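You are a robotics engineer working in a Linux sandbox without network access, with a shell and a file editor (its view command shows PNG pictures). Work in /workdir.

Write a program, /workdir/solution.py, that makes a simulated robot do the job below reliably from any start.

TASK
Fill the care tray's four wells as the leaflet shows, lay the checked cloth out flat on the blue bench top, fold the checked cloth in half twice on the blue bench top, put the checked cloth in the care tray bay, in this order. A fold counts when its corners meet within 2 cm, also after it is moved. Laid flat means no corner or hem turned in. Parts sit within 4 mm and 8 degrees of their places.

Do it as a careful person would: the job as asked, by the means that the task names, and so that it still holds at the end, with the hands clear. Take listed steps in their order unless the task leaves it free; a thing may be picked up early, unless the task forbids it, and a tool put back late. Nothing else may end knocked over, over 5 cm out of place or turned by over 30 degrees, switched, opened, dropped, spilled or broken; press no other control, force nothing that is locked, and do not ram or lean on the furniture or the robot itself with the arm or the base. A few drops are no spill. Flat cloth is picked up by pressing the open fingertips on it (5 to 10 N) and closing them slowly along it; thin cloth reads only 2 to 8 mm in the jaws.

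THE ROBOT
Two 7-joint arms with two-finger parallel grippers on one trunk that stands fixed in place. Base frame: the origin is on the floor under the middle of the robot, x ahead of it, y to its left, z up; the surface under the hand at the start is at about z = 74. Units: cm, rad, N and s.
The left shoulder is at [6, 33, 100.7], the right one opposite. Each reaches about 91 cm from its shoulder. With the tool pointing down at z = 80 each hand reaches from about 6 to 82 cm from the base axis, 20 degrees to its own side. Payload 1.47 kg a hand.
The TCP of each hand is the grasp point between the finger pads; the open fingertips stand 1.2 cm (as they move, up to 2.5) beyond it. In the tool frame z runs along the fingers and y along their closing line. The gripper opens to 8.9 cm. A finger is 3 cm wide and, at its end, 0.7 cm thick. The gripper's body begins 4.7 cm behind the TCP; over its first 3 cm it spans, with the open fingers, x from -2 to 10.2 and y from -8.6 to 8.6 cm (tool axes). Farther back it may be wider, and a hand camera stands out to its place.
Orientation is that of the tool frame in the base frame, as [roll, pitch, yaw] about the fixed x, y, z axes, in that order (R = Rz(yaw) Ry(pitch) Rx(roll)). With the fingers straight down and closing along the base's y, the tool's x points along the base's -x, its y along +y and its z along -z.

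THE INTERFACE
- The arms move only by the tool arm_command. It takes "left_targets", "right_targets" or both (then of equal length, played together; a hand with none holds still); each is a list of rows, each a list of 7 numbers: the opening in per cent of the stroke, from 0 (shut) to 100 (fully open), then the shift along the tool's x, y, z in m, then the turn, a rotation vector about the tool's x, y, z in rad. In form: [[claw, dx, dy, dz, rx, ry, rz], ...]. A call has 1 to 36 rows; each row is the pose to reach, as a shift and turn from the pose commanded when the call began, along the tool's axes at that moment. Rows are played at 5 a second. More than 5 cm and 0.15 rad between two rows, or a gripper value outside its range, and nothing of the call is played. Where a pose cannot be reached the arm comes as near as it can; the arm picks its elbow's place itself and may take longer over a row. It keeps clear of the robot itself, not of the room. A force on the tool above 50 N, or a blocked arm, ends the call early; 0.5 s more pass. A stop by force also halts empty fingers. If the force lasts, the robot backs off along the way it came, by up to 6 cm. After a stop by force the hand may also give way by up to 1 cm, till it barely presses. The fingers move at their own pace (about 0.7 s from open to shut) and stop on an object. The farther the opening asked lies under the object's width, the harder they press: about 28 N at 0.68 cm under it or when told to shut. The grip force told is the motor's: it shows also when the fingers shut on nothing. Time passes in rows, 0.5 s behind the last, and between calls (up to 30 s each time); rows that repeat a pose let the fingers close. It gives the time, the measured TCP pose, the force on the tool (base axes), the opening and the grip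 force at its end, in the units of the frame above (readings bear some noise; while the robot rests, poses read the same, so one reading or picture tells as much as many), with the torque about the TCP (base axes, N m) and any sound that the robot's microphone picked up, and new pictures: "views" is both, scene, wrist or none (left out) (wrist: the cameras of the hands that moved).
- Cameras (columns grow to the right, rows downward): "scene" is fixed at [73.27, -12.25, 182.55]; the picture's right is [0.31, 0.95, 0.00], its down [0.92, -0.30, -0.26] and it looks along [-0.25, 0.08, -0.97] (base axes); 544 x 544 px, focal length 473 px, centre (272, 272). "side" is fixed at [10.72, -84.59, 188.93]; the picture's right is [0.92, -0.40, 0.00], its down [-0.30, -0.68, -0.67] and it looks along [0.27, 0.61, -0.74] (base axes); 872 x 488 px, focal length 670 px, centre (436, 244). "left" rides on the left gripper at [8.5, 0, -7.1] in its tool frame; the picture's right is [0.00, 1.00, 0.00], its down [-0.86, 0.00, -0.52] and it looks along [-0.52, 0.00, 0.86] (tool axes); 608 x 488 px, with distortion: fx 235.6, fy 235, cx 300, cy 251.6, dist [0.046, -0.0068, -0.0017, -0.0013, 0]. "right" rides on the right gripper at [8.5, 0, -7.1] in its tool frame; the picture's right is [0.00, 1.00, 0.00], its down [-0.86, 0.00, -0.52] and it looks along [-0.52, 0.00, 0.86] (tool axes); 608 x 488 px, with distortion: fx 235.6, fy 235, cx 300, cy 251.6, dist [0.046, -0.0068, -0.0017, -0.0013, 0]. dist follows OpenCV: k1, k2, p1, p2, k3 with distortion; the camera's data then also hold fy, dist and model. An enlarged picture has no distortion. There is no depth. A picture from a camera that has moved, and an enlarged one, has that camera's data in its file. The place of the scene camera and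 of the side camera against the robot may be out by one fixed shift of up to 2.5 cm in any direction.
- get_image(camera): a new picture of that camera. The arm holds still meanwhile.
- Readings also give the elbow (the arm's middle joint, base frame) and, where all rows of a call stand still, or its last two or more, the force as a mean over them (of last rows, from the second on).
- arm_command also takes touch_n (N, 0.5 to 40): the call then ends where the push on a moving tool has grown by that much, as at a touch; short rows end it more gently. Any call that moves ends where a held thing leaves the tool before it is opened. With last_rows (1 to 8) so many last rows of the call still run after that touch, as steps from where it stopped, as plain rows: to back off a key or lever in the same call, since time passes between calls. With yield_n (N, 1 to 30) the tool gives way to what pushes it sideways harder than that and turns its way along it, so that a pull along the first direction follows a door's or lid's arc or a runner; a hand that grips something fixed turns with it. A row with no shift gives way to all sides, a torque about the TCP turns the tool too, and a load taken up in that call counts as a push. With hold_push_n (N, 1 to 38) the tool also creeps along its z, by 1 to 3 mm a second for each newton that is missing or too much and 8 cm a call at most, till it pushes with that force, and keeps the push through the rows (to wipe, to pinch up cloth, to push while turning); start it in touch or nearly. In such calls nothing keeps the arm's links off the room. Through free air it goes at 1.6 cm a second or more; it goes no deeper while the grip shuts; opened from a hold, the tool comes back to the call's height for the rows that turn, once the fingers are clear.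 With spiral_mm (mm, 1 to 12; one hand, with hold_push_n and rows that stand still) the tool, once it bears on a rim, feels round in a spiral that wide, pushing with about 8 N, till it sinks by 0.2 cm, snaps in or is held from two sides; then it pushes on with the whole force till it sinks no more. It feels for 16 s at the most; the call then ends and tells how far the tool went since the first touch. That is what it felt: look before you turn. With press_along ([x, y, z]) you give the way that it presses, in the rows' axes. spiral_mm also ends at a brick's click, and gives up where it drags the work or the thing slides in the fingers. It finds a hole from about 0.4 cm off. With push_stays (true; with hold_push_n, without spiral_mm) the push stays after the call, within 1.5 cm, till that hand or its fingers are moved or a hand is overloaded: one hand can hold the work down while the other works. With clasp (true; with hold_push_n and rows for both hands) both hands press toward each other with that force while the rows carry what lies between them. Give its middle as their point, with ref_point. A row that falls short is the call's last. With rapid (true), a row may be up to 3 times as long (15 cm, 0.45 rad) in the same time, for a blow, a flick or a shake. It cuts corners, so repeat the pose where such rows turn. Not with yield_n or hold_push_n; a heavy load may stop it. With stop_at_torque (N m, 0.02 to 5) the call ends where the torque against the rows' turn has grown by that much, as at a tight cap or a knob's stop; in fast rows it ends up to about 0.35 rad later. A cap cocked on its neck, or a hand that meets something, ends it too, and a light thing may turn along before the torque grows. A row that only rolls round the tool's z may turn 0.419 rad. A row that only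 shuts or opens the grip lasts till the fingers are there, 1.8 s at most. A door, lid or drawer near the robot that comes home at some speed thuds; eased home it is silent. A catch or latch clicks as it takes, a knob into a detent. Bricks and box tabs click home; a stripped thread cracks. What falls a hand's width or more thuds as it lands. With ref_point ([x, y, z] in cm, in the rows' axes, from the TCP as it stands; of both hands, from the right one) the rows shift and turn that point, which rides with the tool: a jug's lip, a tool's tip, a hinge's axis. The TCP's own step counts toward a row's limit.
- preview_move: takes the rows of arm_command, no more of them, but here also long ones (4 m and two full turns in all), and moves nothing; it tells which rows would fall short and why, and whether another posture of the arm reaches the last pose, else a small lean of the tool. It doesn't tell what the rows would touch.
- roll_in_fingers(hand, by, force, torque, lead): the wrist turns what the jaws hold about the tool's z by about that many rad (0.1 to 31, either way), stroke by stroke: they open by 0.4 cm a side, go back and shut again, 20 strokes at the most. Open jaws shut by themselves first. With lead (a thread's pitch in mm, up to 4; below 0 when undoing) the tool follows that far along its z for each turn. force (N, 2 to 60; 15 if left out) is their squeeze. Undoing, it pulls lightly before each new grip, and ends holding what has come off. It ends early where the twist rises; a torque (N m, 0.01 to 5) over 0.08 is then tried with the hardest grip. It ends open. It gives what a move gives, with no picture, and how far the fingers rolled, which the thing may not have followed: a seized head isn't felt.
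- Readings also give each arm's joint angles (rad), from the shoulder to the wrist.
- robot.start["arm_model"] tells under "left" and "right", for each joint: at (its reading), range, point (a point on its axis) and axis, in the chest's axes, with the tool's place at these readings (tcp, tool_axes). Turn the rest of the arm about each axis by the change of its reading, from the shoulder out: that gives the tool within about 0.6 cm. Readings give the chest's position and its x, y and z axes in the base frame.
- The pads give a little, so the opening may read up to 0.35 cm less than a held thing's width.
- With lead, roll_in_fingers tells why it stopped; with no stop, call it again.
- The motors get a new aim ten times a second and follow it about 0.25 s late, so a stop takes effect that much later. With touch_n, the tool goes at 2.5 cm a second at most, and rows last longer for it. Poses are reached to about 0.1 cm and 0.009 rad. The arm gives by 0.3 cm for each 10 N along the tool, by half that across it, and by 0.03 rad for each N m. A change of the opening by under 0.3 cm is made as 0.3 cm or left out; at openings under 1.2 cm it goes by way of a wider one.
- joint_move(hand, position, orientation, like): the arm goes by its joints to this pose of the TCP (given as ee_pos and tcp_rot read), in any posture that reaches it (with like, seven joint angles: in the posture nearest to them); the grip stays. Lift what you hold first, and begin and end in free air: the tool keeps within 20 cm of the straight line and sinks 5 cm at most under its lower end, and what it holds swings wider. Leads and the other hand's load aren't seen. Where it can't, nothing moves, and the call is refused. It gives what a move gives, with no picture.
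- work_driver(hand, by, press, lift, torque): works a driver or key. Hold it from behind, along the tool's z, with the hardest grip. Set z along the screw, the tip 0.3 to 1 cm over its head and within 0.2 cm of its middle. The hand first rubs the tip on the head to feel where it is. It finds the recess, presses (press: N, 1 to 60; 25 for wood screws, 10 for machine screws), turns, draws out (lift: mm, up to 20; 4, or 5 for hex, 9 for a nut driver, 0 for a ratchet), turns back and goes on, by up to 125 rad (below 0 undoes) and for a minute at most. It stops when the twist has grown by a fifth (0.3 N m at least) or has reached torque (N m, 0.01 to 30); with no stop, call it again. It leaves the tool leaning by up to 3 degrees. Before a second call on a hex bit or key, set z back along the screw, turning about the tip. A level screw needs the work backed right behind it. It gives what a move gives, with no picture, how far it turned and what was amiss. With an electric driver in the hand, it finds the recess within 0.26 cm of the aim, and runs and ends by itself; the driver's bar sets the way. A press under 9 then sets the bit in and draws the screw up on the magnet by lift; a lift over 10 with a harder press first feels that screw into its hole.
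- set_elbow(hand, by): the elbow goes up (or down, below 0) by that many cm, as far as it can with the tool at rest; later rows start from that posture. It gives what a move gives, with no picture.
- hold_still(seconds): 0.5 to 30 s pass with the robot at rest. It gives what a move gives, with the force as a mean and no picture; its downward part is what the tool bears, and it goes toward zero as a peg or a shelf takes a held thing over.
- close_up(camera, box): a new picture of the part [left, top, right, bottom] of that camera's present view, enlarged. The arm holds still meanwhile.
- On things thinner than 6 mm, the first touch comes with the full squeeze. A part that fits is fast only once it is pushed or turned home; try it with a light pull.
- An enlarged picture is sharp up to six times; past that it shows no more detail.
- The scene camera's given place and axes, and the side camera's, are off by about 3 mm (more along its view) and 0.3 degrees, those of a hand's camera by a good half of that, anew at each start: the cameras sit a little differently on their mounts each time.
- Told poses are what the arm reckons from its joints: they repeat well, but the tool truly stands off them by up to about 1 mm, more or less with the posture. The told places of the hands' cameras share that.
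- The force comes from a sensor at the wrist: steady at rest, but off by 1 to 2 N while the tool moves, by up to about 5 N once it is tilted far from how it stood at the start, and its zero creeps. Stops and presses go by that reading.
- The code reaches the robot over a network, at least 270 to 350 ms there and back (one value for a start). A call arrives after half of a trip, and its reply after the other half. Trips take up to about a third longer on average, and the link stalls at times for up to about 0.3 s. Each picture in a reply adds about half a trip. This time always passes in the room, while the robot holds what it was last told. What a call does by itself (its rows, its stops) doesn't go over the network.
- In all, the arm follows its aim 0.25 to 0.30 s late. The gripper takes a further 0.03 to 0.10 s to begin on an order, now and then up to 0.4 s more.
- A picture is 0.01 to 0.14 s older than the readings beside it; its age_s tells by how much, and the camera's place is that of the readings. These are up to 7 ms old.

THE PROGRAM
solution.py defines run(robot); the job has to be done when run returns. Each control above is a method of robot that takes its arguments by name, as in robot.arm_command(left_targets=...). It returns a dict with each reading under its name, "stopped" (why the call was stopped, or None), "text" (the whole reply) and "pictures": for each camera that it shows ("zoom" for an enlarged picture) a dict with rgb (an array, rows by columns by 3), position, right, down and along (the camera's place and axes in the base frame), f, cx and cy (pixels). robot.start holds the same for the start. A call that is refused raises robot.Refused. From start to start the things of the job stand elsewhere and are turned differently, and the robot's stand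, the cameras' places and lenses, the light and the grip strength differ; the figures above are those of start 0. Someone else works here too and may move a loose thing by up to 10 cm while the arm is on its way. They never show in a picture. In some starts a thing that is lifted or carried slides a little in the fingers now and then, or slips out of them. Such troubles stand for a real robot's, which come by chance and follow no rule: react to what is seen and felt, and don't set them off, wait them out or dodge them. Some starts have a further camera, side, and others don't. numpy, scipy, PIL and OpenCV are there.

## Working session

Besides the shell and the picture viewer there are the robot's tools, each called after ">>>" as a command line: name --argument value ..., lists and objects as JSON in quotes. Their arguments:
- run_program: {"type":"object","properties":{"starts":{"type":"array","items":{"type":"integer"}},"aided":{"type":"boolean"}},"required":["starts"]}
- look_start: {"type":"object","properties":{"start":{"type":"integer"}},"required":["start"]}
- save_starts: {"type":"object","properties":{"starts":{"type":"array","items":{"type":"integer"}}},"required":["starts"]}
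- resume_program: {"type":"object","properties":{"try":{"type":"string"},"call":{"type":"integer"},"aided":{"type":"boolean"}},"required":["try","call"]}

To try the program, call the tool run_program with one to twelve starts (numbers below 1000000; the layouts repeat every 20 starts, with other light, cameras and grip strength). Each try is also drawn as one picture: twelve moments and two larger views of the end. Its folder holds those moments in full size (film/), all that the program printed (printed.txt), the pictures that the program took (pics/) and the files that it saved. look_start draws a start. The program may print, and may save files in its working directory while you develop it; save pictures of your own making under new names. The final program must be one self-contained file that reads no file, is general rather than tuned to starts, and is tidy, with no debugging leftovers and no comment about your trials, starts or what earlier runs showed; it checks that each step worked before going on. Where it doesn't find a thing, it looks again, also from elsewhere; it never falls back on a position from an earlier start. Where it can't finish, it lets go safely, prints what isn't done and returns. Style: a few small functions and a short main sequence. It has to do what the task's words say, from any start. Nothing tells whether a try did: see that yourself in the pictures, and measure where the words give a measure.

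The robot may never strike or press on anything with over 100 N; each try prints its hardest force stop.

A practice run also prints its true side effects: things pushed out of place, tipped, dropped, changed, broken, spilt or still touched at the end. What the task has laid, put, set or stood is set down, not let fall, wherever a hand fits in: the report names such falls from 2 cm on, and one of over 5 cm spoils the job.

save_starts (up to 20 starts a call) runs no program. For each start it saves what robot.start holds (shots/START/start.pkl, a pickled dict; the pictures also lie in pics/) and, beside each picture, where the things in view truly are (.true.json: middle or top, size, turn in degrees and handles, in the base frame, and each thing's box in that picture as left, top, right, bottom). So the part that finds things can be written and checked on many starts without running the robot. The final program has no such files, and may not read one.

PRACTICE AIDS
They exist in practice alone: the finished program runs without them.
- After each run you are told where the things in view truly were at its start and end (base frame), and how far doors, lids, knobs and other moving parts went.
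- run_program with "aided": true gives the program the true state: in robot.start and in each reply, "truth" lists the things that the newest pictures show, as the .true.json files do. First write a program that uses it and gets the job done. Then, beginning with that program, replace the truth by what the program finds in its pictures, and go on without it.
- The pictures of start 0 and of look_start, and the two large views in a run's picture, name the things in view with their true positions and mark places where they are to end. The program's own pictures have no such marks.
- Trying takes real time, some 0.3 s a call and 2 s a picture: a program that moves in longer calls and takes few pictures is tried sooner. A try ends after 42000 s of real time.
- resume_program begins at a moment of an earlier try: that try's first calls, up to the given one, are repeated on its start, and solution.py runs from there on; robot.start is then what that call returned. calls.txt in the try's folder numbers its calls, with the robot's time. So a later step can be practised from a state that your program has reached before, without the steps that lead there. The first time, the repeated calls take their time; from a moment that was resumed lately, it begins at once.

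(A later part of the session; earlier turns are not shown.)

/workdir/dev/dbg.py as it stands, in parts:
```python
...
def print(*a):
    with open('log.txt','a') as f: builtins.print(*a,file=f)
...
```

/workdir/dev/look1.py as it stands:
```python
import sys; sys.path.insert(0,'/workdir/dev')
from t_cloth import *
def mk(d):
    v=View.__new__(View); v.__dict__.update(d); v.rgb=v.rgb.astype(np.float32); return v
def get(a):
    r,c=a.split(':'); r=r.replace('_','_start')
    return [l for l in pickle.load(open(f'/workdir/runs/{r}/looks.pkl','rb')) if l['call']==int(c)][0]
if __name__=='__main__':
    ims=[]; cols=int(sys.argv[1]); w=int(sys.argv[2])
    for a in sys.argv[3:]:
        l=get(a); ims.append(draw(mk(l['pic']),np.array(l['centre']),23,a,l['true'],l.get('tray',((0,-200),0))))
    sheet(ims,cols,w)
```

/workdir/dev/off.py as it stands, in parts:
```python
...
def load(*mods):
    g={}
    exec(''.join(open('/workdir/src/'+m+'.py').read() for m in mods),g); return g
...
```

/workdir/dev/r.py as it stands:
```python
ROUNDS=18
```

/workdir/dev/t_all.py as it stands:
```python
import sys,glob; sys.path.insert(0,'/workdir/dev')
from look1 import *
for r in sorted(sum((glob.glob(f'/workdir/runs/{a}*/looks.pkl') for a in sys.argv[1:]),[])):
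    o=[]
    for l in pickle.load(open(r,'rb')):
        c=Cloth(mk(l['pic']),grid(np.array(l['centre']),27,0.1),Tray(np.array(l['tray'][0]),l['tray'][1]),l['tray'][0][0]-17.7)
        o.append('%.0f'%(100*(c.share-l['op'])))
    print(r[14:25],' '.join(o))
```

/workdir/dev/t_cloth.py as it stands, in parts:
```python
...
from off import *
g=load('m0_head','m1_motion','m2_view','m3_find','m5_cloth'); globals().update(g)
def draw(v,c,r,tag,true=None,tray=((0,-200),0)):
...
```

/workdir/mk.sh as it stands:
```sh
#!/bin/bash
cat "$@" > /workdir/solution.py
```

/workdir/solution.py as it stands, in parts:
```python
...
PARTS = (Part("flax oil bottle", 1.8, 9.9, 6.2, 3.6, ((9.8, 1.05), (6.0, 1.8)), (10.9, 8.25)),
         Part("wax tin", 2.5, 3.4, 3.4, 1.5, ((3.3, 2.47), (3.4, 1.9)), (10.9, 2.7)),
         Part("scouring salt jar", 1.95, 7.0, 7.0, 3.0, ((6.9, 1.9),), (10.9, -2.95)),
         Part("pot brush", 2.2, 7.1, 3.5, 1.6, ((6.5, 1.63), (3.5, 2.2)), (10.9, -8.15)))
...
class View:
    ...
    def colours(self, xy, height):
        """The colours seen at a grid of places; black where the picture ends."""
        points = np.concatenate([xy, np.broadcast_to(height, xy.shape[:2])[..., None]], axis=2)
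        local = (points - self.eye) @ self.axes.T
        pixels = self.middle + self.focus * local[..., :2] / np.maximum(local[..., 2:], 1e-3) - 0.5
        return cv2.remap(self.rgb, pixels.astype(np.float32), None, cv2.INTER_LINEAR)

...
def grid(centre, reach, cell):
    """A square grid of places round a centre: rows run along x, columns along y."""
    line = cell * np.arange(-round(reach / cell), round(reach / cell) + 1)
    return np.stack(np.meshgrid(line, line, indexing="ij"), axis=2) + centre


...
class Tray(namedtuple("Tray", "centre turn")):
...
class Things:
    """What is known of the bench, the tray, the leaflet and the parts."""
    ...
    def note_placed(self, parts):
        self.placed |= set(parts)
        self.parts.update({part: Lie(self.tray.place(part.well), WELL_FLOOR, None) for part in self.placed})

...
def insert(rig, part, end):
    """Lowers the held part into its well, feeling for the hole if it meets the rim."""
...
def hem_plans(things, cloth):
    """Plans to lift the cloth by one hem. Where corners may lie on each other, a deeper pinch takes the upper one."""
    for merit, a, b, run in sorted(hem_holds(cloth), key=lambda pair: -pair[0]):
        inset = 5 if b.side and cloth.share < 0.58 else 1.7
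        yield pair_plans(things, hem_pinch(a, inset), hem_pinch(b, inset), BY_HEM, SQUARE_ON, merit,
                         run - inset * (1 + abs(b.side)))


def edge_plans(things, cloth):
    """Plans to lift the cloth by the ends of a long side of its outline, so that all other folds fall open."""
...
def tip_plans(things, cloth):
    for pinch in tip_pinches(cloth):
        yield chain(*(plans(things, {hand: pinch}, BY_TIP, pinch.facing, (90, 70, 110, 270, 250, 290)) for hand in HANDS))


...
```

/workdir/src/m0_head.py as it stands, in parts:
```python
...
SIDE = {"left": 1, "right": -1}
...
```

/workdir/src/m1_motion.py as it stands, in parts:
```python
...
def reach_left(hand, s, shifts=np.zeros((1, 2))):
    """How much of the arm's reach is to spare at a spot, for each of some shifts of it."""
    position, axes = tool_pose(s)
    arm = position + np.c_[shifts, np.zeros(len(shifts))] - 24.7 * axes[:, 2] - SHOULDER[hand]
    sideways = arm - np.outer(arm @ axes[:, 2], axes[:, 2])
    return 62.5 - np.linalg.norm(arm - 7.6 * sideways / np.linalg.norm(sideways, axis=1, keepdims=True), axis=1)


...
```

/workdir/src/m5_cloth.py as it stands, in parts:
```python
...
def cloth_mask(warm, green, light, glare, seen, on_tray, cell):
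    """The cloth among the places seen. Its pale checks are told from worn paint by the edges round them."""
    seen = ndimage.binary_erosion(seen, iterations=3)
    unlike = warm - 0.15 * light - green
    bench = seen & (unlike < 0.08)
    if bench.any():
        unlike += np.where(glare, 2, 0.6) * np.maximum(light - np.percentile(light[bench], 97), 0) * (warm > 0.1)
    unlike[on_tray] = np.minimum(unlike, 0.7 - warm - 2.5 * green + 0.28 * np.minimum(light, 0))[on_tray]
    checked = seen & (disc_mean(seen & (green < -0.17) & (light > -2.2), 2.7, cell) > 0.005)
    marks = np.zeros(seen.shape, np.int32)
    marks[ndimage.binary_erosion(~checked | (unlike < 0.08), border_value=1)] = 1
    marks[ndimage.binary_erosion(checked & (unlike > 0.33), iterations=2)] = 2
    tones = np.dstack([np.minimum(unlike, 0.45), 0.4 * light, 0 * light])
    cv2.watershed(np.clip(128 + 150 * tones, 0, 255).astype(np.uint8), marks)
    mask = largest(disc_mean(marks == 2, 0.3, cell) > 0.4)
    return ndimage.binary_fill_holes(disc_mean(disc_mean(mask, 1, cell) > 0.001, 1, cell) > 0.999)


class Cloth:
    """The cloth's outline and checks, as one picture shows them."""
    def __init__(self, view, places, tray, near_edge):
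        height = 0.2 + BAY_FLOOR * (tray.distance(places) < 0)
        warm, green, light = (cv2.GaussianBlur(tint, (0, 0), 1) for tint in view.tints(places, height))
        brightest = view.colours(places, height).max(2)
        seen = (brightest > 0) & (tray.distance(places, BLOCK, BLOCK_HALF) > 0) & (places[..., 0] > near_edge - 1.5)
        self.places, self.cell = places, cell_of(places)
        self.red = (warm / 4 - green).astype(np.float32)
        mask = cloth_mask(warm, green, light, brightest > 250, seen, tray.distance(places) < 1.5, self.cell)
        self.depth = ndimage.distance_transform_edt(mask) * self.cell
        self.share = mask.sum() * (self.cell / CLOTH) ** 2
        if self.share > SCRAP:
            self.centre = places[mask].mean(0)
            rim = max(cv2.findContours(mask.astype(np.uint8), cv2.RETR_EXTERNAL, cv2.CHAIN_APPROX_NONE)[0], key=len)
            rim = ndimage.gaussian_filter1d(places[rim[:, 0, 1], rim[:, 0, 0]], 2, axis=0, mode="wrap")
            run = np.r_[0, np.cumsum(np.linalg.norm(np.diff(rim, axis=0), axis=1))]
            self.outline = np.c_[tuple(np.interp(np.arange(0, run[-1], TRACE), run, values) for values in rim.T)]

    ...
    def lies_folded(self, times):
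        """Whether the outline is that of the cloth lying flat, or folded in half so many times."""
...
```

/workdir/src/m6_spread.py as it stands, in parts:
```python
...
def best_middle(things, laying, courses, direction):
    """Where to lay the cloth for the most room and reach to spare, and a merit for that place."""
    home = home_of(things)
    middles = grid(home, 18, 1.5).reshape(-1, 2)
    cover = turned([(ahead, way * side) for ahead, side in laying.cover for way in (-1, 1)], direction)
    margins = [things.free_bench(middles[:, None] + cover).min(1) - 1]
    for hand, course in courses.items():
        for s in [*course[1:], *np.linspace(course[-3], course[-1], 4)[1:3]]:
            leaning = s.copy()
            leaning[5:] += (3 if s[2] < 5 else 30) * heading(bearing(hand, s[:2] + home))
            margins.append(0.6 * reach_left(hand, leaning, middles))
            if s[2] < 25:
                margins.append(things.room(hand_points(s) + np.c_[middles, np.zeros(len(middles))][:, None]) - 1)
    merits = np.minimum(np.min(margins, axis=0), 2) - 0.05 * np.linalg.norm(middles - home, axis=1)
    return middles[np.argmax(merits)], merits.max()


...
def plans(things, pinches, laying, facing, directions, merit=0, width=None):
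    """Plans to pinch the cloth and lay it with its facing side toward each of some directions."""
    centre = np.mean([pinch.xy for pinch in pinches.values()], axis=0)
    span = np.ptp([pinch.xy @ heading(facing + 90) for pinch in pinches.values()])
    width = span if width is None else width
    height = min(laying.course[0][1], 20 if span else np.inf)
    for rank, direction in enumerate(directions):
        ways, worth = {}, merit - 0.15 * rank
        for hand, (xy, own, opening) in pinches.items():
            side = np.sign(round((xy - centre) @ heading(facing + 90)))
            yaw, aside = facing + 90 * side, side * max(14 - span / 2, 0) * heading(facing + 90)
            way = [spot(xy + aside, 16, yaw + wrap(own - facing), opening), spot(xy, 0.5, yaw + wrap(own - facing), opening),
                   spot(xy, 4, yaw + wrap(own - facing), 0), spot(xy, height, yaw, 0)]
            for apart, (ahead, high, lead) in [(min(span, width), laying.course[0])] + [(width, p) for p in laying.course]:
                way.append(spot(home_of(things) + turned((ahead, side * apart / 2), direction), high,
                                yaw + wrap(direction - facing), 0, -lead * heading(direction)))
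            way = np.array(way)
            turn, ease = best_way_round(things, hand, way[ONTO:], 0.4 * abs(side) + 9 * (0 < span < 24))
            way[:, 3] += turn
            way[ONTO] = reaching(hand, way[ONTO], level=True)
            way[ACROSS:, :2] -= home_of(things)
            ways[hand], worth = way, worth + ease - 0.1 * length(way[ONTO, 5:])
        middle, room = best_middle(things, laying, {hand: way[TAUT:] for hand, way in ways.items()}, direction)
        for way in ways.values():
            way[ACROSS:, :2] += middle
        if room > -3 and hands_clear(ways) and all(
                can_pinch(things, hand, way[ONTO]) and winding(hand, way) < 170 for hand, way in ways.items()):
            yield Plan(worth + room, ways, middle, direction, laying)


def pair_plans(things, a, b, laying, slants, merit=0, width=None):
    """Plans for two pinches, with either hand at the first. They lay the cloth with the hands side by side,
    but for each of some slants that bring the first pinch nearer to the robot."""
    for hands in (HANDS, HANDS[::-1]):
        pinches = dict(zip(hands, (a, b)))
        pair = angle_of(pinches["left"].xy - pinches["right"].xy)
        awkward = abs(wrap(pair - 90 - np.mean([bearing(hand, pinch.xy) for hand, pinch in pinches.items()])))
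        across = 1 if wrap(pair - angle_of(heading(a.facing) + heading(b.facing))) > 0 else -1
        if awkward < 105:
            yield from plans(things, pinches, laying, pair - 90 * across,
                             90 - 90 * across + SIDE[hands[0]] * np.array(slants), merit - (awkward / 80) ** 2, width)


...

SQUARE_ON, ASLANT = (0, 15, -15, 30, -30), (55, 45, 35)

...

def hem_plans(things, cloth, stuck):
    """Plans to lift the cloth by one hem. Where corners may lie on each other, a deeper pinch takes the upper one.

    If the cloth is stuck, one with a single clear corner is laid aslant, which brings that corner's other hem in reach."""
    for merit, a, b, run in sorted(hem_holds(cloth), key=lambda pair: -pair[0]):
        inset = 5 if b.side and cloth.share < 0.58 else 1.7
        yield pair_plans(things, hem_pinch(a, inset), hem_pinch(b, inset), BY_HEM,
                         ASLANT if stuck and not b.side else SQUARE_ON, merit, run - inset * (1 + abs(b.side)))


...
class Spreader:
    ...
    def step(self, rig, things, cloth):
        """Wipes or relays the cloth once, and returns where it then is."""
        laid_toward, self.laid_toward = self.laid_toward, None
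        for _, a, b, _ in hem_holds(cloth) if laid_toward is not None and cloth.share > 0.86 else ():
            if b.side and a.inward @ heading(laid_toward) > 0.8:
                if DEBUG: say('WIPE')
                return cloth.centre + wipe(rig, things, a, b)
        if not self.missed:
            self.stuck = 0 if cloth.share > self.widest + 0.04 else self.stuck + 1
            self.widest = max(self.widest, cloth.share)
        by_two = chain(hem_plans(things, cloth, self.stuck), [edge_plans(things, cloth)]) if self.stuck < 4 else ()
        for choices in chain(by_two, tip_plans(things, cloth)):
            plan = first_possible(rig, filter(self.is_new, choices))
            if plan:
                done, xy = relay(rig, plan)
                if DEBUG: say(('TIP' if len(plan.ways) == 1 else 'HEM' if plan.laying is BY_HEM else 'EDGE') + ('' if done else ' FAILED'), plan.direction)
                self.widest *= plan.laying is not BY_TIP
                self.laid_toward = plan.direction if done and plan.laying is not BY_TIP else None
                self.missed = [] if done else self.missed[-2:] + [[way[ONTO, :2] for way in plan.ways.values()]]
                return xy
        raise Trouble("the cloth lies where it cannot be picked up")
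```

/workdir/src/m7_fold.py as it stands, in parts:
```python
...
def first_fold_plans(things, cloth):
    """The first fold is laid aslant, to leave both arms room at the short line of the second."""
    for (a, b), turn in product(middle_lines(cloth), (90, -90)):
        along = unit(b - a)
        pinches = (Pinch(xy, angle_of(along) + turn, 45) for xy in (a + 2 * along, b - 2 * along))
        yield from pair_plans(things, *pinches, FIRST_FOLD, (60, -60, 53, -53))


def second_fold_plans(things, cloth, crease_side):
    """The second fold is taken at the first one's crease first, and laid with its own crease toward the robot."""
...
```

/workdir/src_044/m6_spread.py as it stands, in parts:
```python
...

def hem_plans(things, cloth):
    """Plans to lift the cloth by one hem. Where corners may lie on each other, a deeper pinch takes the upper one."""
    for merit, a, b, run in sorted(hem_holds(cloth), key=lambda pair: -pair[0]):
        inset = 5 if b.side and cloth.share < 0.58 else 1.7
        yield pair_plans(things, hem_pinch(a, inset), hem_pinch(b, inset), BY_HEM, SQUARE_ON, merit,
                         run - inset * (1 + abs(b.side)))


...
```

View /workdir/view/a.png

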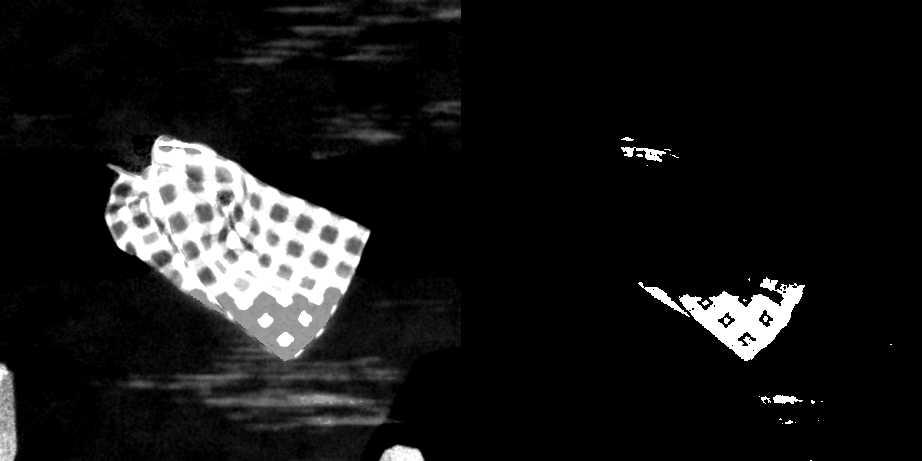

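```bash
cd /workdir; python3 - <<'E'
def sub(f,a,b,n=1):
    s=open(f).read(); assert s.count(a)>=1,(f,a); open(f,'w').write(s.replace(a,b,n))
f='src/m5_cloth.py'
sub(f,"np.where(glare, 2, 0.6)","np.where(glare, 4, 0.6)")
sub(f,'''        brightest = view.colours(places, height).max(2)
        seen = (brightest > 0) &''','''        colours = view.colours(places, height)
        seen = (colours.max(2) > 0) &''')
sub(f,"brightest > 250, seen,","colours[..., 1] > 246, seen,")
E
python3 dev/t_all.py 039 038; ./mk.sh src/m[0-7]*.py dev/dbg.py dev/r.py; python3 -c "
import ast;ast.parse(open('solution.py').read())"; python3 -m pyflakes solution.py 2>/dev/null | head
cat > dev/t_plan.py <<'E'
import sys,time; sys.path.insert(0,'/workdir/dev')
from look1 import *
g=load('m0_head','m1_motion','m2_view','m3_find','m4_fill','m5_cloth','m6_spread','m7_fold'); globals().update(g)
def setup(a):
    l=get(a); T=Things(); T.tray=Tray(np.array(l['tray'][0]),l['tray'][1]); b=T.tray.centre+(16.4,33)
    T.near_edge=b[0]-34; T.left_edge=b[1]+62; T.leaflet=(b[0]+12.5,b[1]-9); T.note_placed(PARTS)
    return T,Cloth(mk(l['pic']),grid(np.array(l['centre']),27,0.1),T.tray,T.near_edge)
def top(ch,n=2):
    return [(round(float(p.merit),1),p.middle.round().tolist(),int(p.direction),{h[0]:np.round(w[1,[0,1,3]]).tolist() for h,w in p.ways.items()}) for p in sorted(ch,key=lambda p:-p.merit)[:n]]
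if __name__=='__main__':
  for a in sys.argv[1:]:
    T,c=setup(a); t=time.time(); print(a,round(c.share,2))
    if c.lies_folded(0): print(' F1',top(first_fold_plans(T,c)))
    elif c.lies_folded(1): print(' F2',top(second_fold_plans(T,c,240)))
    else:
        for st in (0,1):
            for ch in list(hem_plans(T,c,st))[:2]: print(' H',st,top(ch,1))
        print(' E',top(edge_plans(T,c),1)); print(' T',top(next(tip_plans(T,c)),1))
    print(' %.1fs'%(time.time()-t))
E
python3 dev/t_plan.py 039_4:151 039_4:168 039_8:116 039_8:146 039_8:177 039_14:299 039_14:317 039_9:266
```

```text
039_4:151 0.81
 H 0 []
 H 0 [(1.4, [52.0, 10.0], 180, {'l': [46.0, 25.0, 91.0], 'r': [46.0, 2.0, 277.0]})]
 H 1 []
 H 1 []
 E [(-0.8, [52.0, 14.0], 180, {'r': [46.0, 1.0, 271.0], 'l': [45.0, 24.0, 91.0]})]
 T [(1.9, [54.0, 19.0], 90, {'l': [45.0, 24.0, 319.0]})]
 6.8s
039_4:168 0.82
 H 0 []
 H 0 [(0.1, [57.0, 10.0], 0, {'l': [70.0, 24.0, 62.0], 'r': [64.0, 4.0, -116.0]})]
 H 1 []
 H 1 []
 E [(-0.9, [52.0, 14.0], 180, {'r': [39.0, 8.0, 257.0], 'l': [44.0, 31.0, 77.0]})]
 T [(1.9, [54.0, 19.0], 90, {'l': [39.0, 8.0, 31.0]})]
 6.6s
039_8:116 0.29
 E [(-2.3, [57.0, 7.0], 0, {'l': [70.0, 27.0, 65.0], 'r': [62.0, 11.0, -115.0]})]
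 T [(1.7, [59.0, 9.0], 70, {'l': [62.0, 11.0, -67.0]})]
 2.1s
039_8:146 0.45
 H 0 []
 H 0 [(-10.9, [60.0, 4.0], 0, {'r': [48.0, 2.0, 15.0], 'l': [65.0, 7.0, 6.0]})]
 H 1 []
 H 1 []
 E [(-0.7, [59.0, 6.0], 0, {'l': [64.0, 29.0, 92.0], 'r': [65.0, 6.0, -88.0]})]
 T [(1.7, [59.0, 9.0], 70, {'l': [49.0, 2.0, 60.0]})]
 4.7s
039_8:177 0.71
 H 0 [(-2.4, [57.0, -0.0], 180, {'l': [51.0, -7.0, -2.0], 'r': [77.0, -6.0, 9.0]})]
 H 0 [(0.3, [57.0, -0.0], 180, {'r': [52.0, -9.0, 271.0], 'l': [53.0, 11.0, 82.0]})]
 H 1 []
 H 1 []
 E [(-1.0, [57.0, 3.0], 180, {'r': [51.0, -8.0, 265.0], 'l': [54.0, 16.0, 85.0]})]
 T [(1.7, [59.0, 9.0], 70, {'l': [51.0, -8.0, 44.0]})]
 6.5s
039_14:299 1.01
 F1 [(1.4, [48.0, 4.0], 240, {'l': [52.0, 22.0, 270.0], 'r': [52.0, -8.0, 270.0]}), (1.3, [48.0, 4.0], 120, {'l': [52.0, 22.0, 90.0], 'r': [52.0, -8.0, 450.0]})]
 3.8s
039_14:317 0.51
 F2 [(1.5, [48.0, 4.0], 180, {'r': [45.0, -2.0, 240.0], 'l': [51.0, 9.0, 60.0]}), (1.4, [48.0, 4.0], 165, {'r': [45.0, -2.0, 240.0], 'l': [51.0, 9.0, 60.0]})]
 1.0s
039_9:266 0.98
 F1 [(0.9, [56.0, 14.0], 120, {'r': [53.0, 12.0, 422.0], 'l': [67.0, 37.0, 62.0]}), (0.6, [56.0, 14.0], 127, {'r': [53.0, 12.0, 422.0], 'l': [67.0, 37.0, 62.0]})]
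 2.5sTraceback (most recent call last):
  File "/workdir/dev/t_all.py", line 6, in <module>
    c=Cloth(mk(l['pic']),grid(np.array(l['centre']),27,0.1),Tray(np.array(l['tray'][0]),l['tray'][1]),l['tray'][0][0]-17.7)
                                                                          ~^^^^^^^^
KeyError: 'tray'
```

```bash
cd /workdir; sed -i 's/(0, 15, -15, 30, -30), (55, 45, 35)/(0, 15, -15, 30, -30), (50, 40, 30, 20)/' src/m6_spread.py; python3 dev/t_plan.py 039_4:151 039_4:168 039_4:185 | grep "H 1"; python3 dev/t_all.py 039;  ./mk.sh src/m[0-7]*.py dev/dbg.py dev/r.py
```

```text
 H 1 []
 H 1 []
 H 1 []
 H 1 []
 H 1 []
 H 1 []
039_start0/ 1 1 1 2 1 0 2 1 1 0
039_start14 1 -0 -1 -0 1 0 2 1 -1 -1
039_start18 1 1 2 4 3 2 4 2 2 1
039_start4/ 1 1 2 1 1 0 -0 0 1 1
039_start8/ -0 -1 -1 2 2 4 2 2 2 3
039_start9/ 1 2 1 1 1 3 2 1 0 1
```

```bash
cd /workdir; python3 - <<'E'
def sub(f,a,b,n=1):
    s=open(f).read(); assert s.count(a)>=1,(f,a); open(f,'w').write(s.replace(a,b,n))
f='src/m6_spread.py'
sub(f,"(3 if s[2] < 5 else 30)","(15 if s[2] < 5 else 30)")
sub(f,'''    merits = np.minimum(np.min(margins, axis=0), 2) - 0.05 * np.linalg.norm(middles - home, axis=1)
''','''    upright = np.min([reach_left(hand, course[-1], middles) for hand, course in courses.items()], axis=0)
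    merits = np.minimum(np.min(margins, axis=0), 1.5) + 0.25 * np.minimum(upright, 1) - 0.05 * np.linalg.norm(middles - home, axis=1)
''')
sub(f,"if room > -3 and","if room > -4 and")
E
python3 dev/t_plan.py 039_4:151 039_4:168 039_4:185 039_8:177
```

```text
039_4:151 0.81
 H 0 []
 H 0 [(1.7, [52.0, 10.0], 180, {'l': [46.0, 25.0, 91.0], 'r': [46.0, 2.0, 277.0]})]
 H 1 []
 H 1 [(-2.6, [54.0, 8.0], 200, {'l': [46.0, 25.0, 91.0], 'r': [46.0, 2.0, 277.0]})]
 E [(-0.5, [52.0, 14.0], 180, {'r': [46.0, 1.0, 271.0], 'l': [45.0, 24.0, 91.0]})]
 T [(1.6, [54.0, 19.0], 90, {'l': [45.0, 24.0, 319.0]})]
 5.8s
039_4:168 0.82
 H 0 []
 H 0 [(1.0, [58.0, 11.0], 0, {'l': [70.0, 24.0, 62.0], 'r': [64.0, 4.0, -116.0]})]
 H 1 []
 H 1 []
 E [(-0.6, [52.0, 14.0], 180, {'r': [39.0, 8.0, 257.0], 'l': [44.0, 31.0, 77.0]})]
 T [(1.6, [54.0, 19.0], 90, {'l': [39.0, 8.0, 31.0]})]
 5.3s
039_4:185 0.82
 H 0 []
 H 0 [(1.8, [52.0, 11.0], 180, {'l': [46.0, 24.0, 90.0], 'r': [47.0, -0.0, 297.0]})]
 H 1 []
 H 1 [(-2.4, [54.0, 8.0], 200, {'l': [46.0, 24.0, 90.0], 'r': [47.0, -0.0, 297.0]})]
 E [(-0.4, [52.0, 14.0], 180, {'r': [46.0, -1.0, 273.0], 'l': [45.0, 23.0, 93.0]})]
 T [(1.6, [54.0, 19.0], 90, {'l': [45.0, 23.0, 318.0]})]
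 5.2s
039_8:177 0.71
 H 0 [(-2.2, [57.0, -0.0], 180, {'l': [51.0, -7.0, -2.0], 'r': [77.0, -6.0, 9.0]})]
 H 0 [(0.5, [57.0, -0.0], 180, {'r': [52.0, -9.0, 271.0], 'l': [53.0, 11.0, 82.0]})]
 H 1 [(-6.3, [59.0, -2.0], 200, {'l': [51.0, -7.0, -2.0], 'r': [77.0, -6.0, 9.0]})]
 H 1 [(-1.4, [60.0, 19.0], 160, {'r': [52.0, -9.0, 271.0], 'l': [53.0, 11.0, 82.0]})]
 E [(-0.7, [57.0, 3.0], 180, {'r': [51.0, -8.0, 265.0], 'l': [54.0, 16.0, 85.0]})]
 T [(1.5, [59.0, 9.0], 70, {'l': [51.0, -8.0, 44.0]})]
 7.1s
```

```bash
cd /workdir; python3 - <<'E'
def sub(f,a,b,n=1):
    s=open(f).read(); assert s.count(a)>=1,(f,a); open(f,'w').write(s.replace(a,b,n))
f='src/m6_spread.py'
sub(f,"SQUARE_ON, ASLANT = (0, 15, -15, 30, -30), (50, 40, 30, 20)","SQUARE_ON = (0, 15, -15, 30, -30)")
sub(f,"def hem_plans(things, cloth, stuck):","def hem_plans(things, cloth):")
sub(f,'''takes the upper one.

    If the cloth is stuck, one with a single clear corner is laid aslant, which brings that corner's other hem in reach."""''','''takes the upper one."""''')
sub(f,'''BY_HEM,
                         ASLANT if stuck and not b.side else SQUARE_ON, merit, run - inset * (1 + abs(b.side)))''','''BY_HEM, SQUARE_ON, merit,
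                         run - inset * (1 + abs(b.side)))''')
sub(f,"hem_plans(things, cloth, self.stuck), [edge_plans(things, cloth)]) if self.stuck < 4","hem_plans(things, cloth), [edge_plans(things, cloth)]) if self.stuck < 3")
sub(f,'''They lay the cloth with the hands side by side,
    but for each of some slants that bring the first pinch nearer to the robot."""''','''They lay the cloth at each of some slants
    from the course that has the hands side by side."""''')
sub(f,"90 - 90 * across + SIDE[hands[0]] * np.array(slants)","90 - 90 * across + np.array(slants)")
sub('dev/t_plan.py',"        for st in (0,1):\n            for ch in list(hem_plans(T,c,st))[:2]: print(' H',st,top(ch,1))","        for ch in list(hem_plans(T,c))[:3]: print(' H',top(ch,1))")
E
python3 dev/t_plan.py 039_4:151 039_14:299 039_14:317;  ./mk.sh src/m[0-7]*.py dev/dbg.py dev/r.py
```

```text
039_4:151 0.81
 H []
 H [(1.7, [52.0, 10.0], 180, {'l': [46.0, 25.0, 91.0], 'r': [46.0, 2.0, 277.0]})]
 E [(-0.5, [52.0, 14.0], 180, {'r': [46.0, 1.0, 271.0], 'l': [45.0, 24.0, 91.0]})]
 T [(1.6, [54.0, 19.0], 90, {'l': [45.0, 24.0, 319.0]})]
 4.3s
039_14:299 1.01
 F1 [(1.1, [48.0, 4.0], 240, {'l': [52.0, 22.0, 270.0], 'r': [52.0, -8.0, 270.0]}), (1.0, [48.0, 4.0], 120, {'l': [52.0, 22.0, 90.0], 'r': [52.0, -8.0, 450.0]})]
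 3.6s
039_14:317 0.51
 F2 [(1.3, [48.0, 4.0], 180, {'r': [45.0, -2.0, 240.0], 'l': [51.0, 9.0, 60.0]}), (1.1, [48.0, 4.0], 195, {'r': [45.0, -2.0, 240.0], 'l': [51.0, 9.0, 60.0]})]
 0.9s
```

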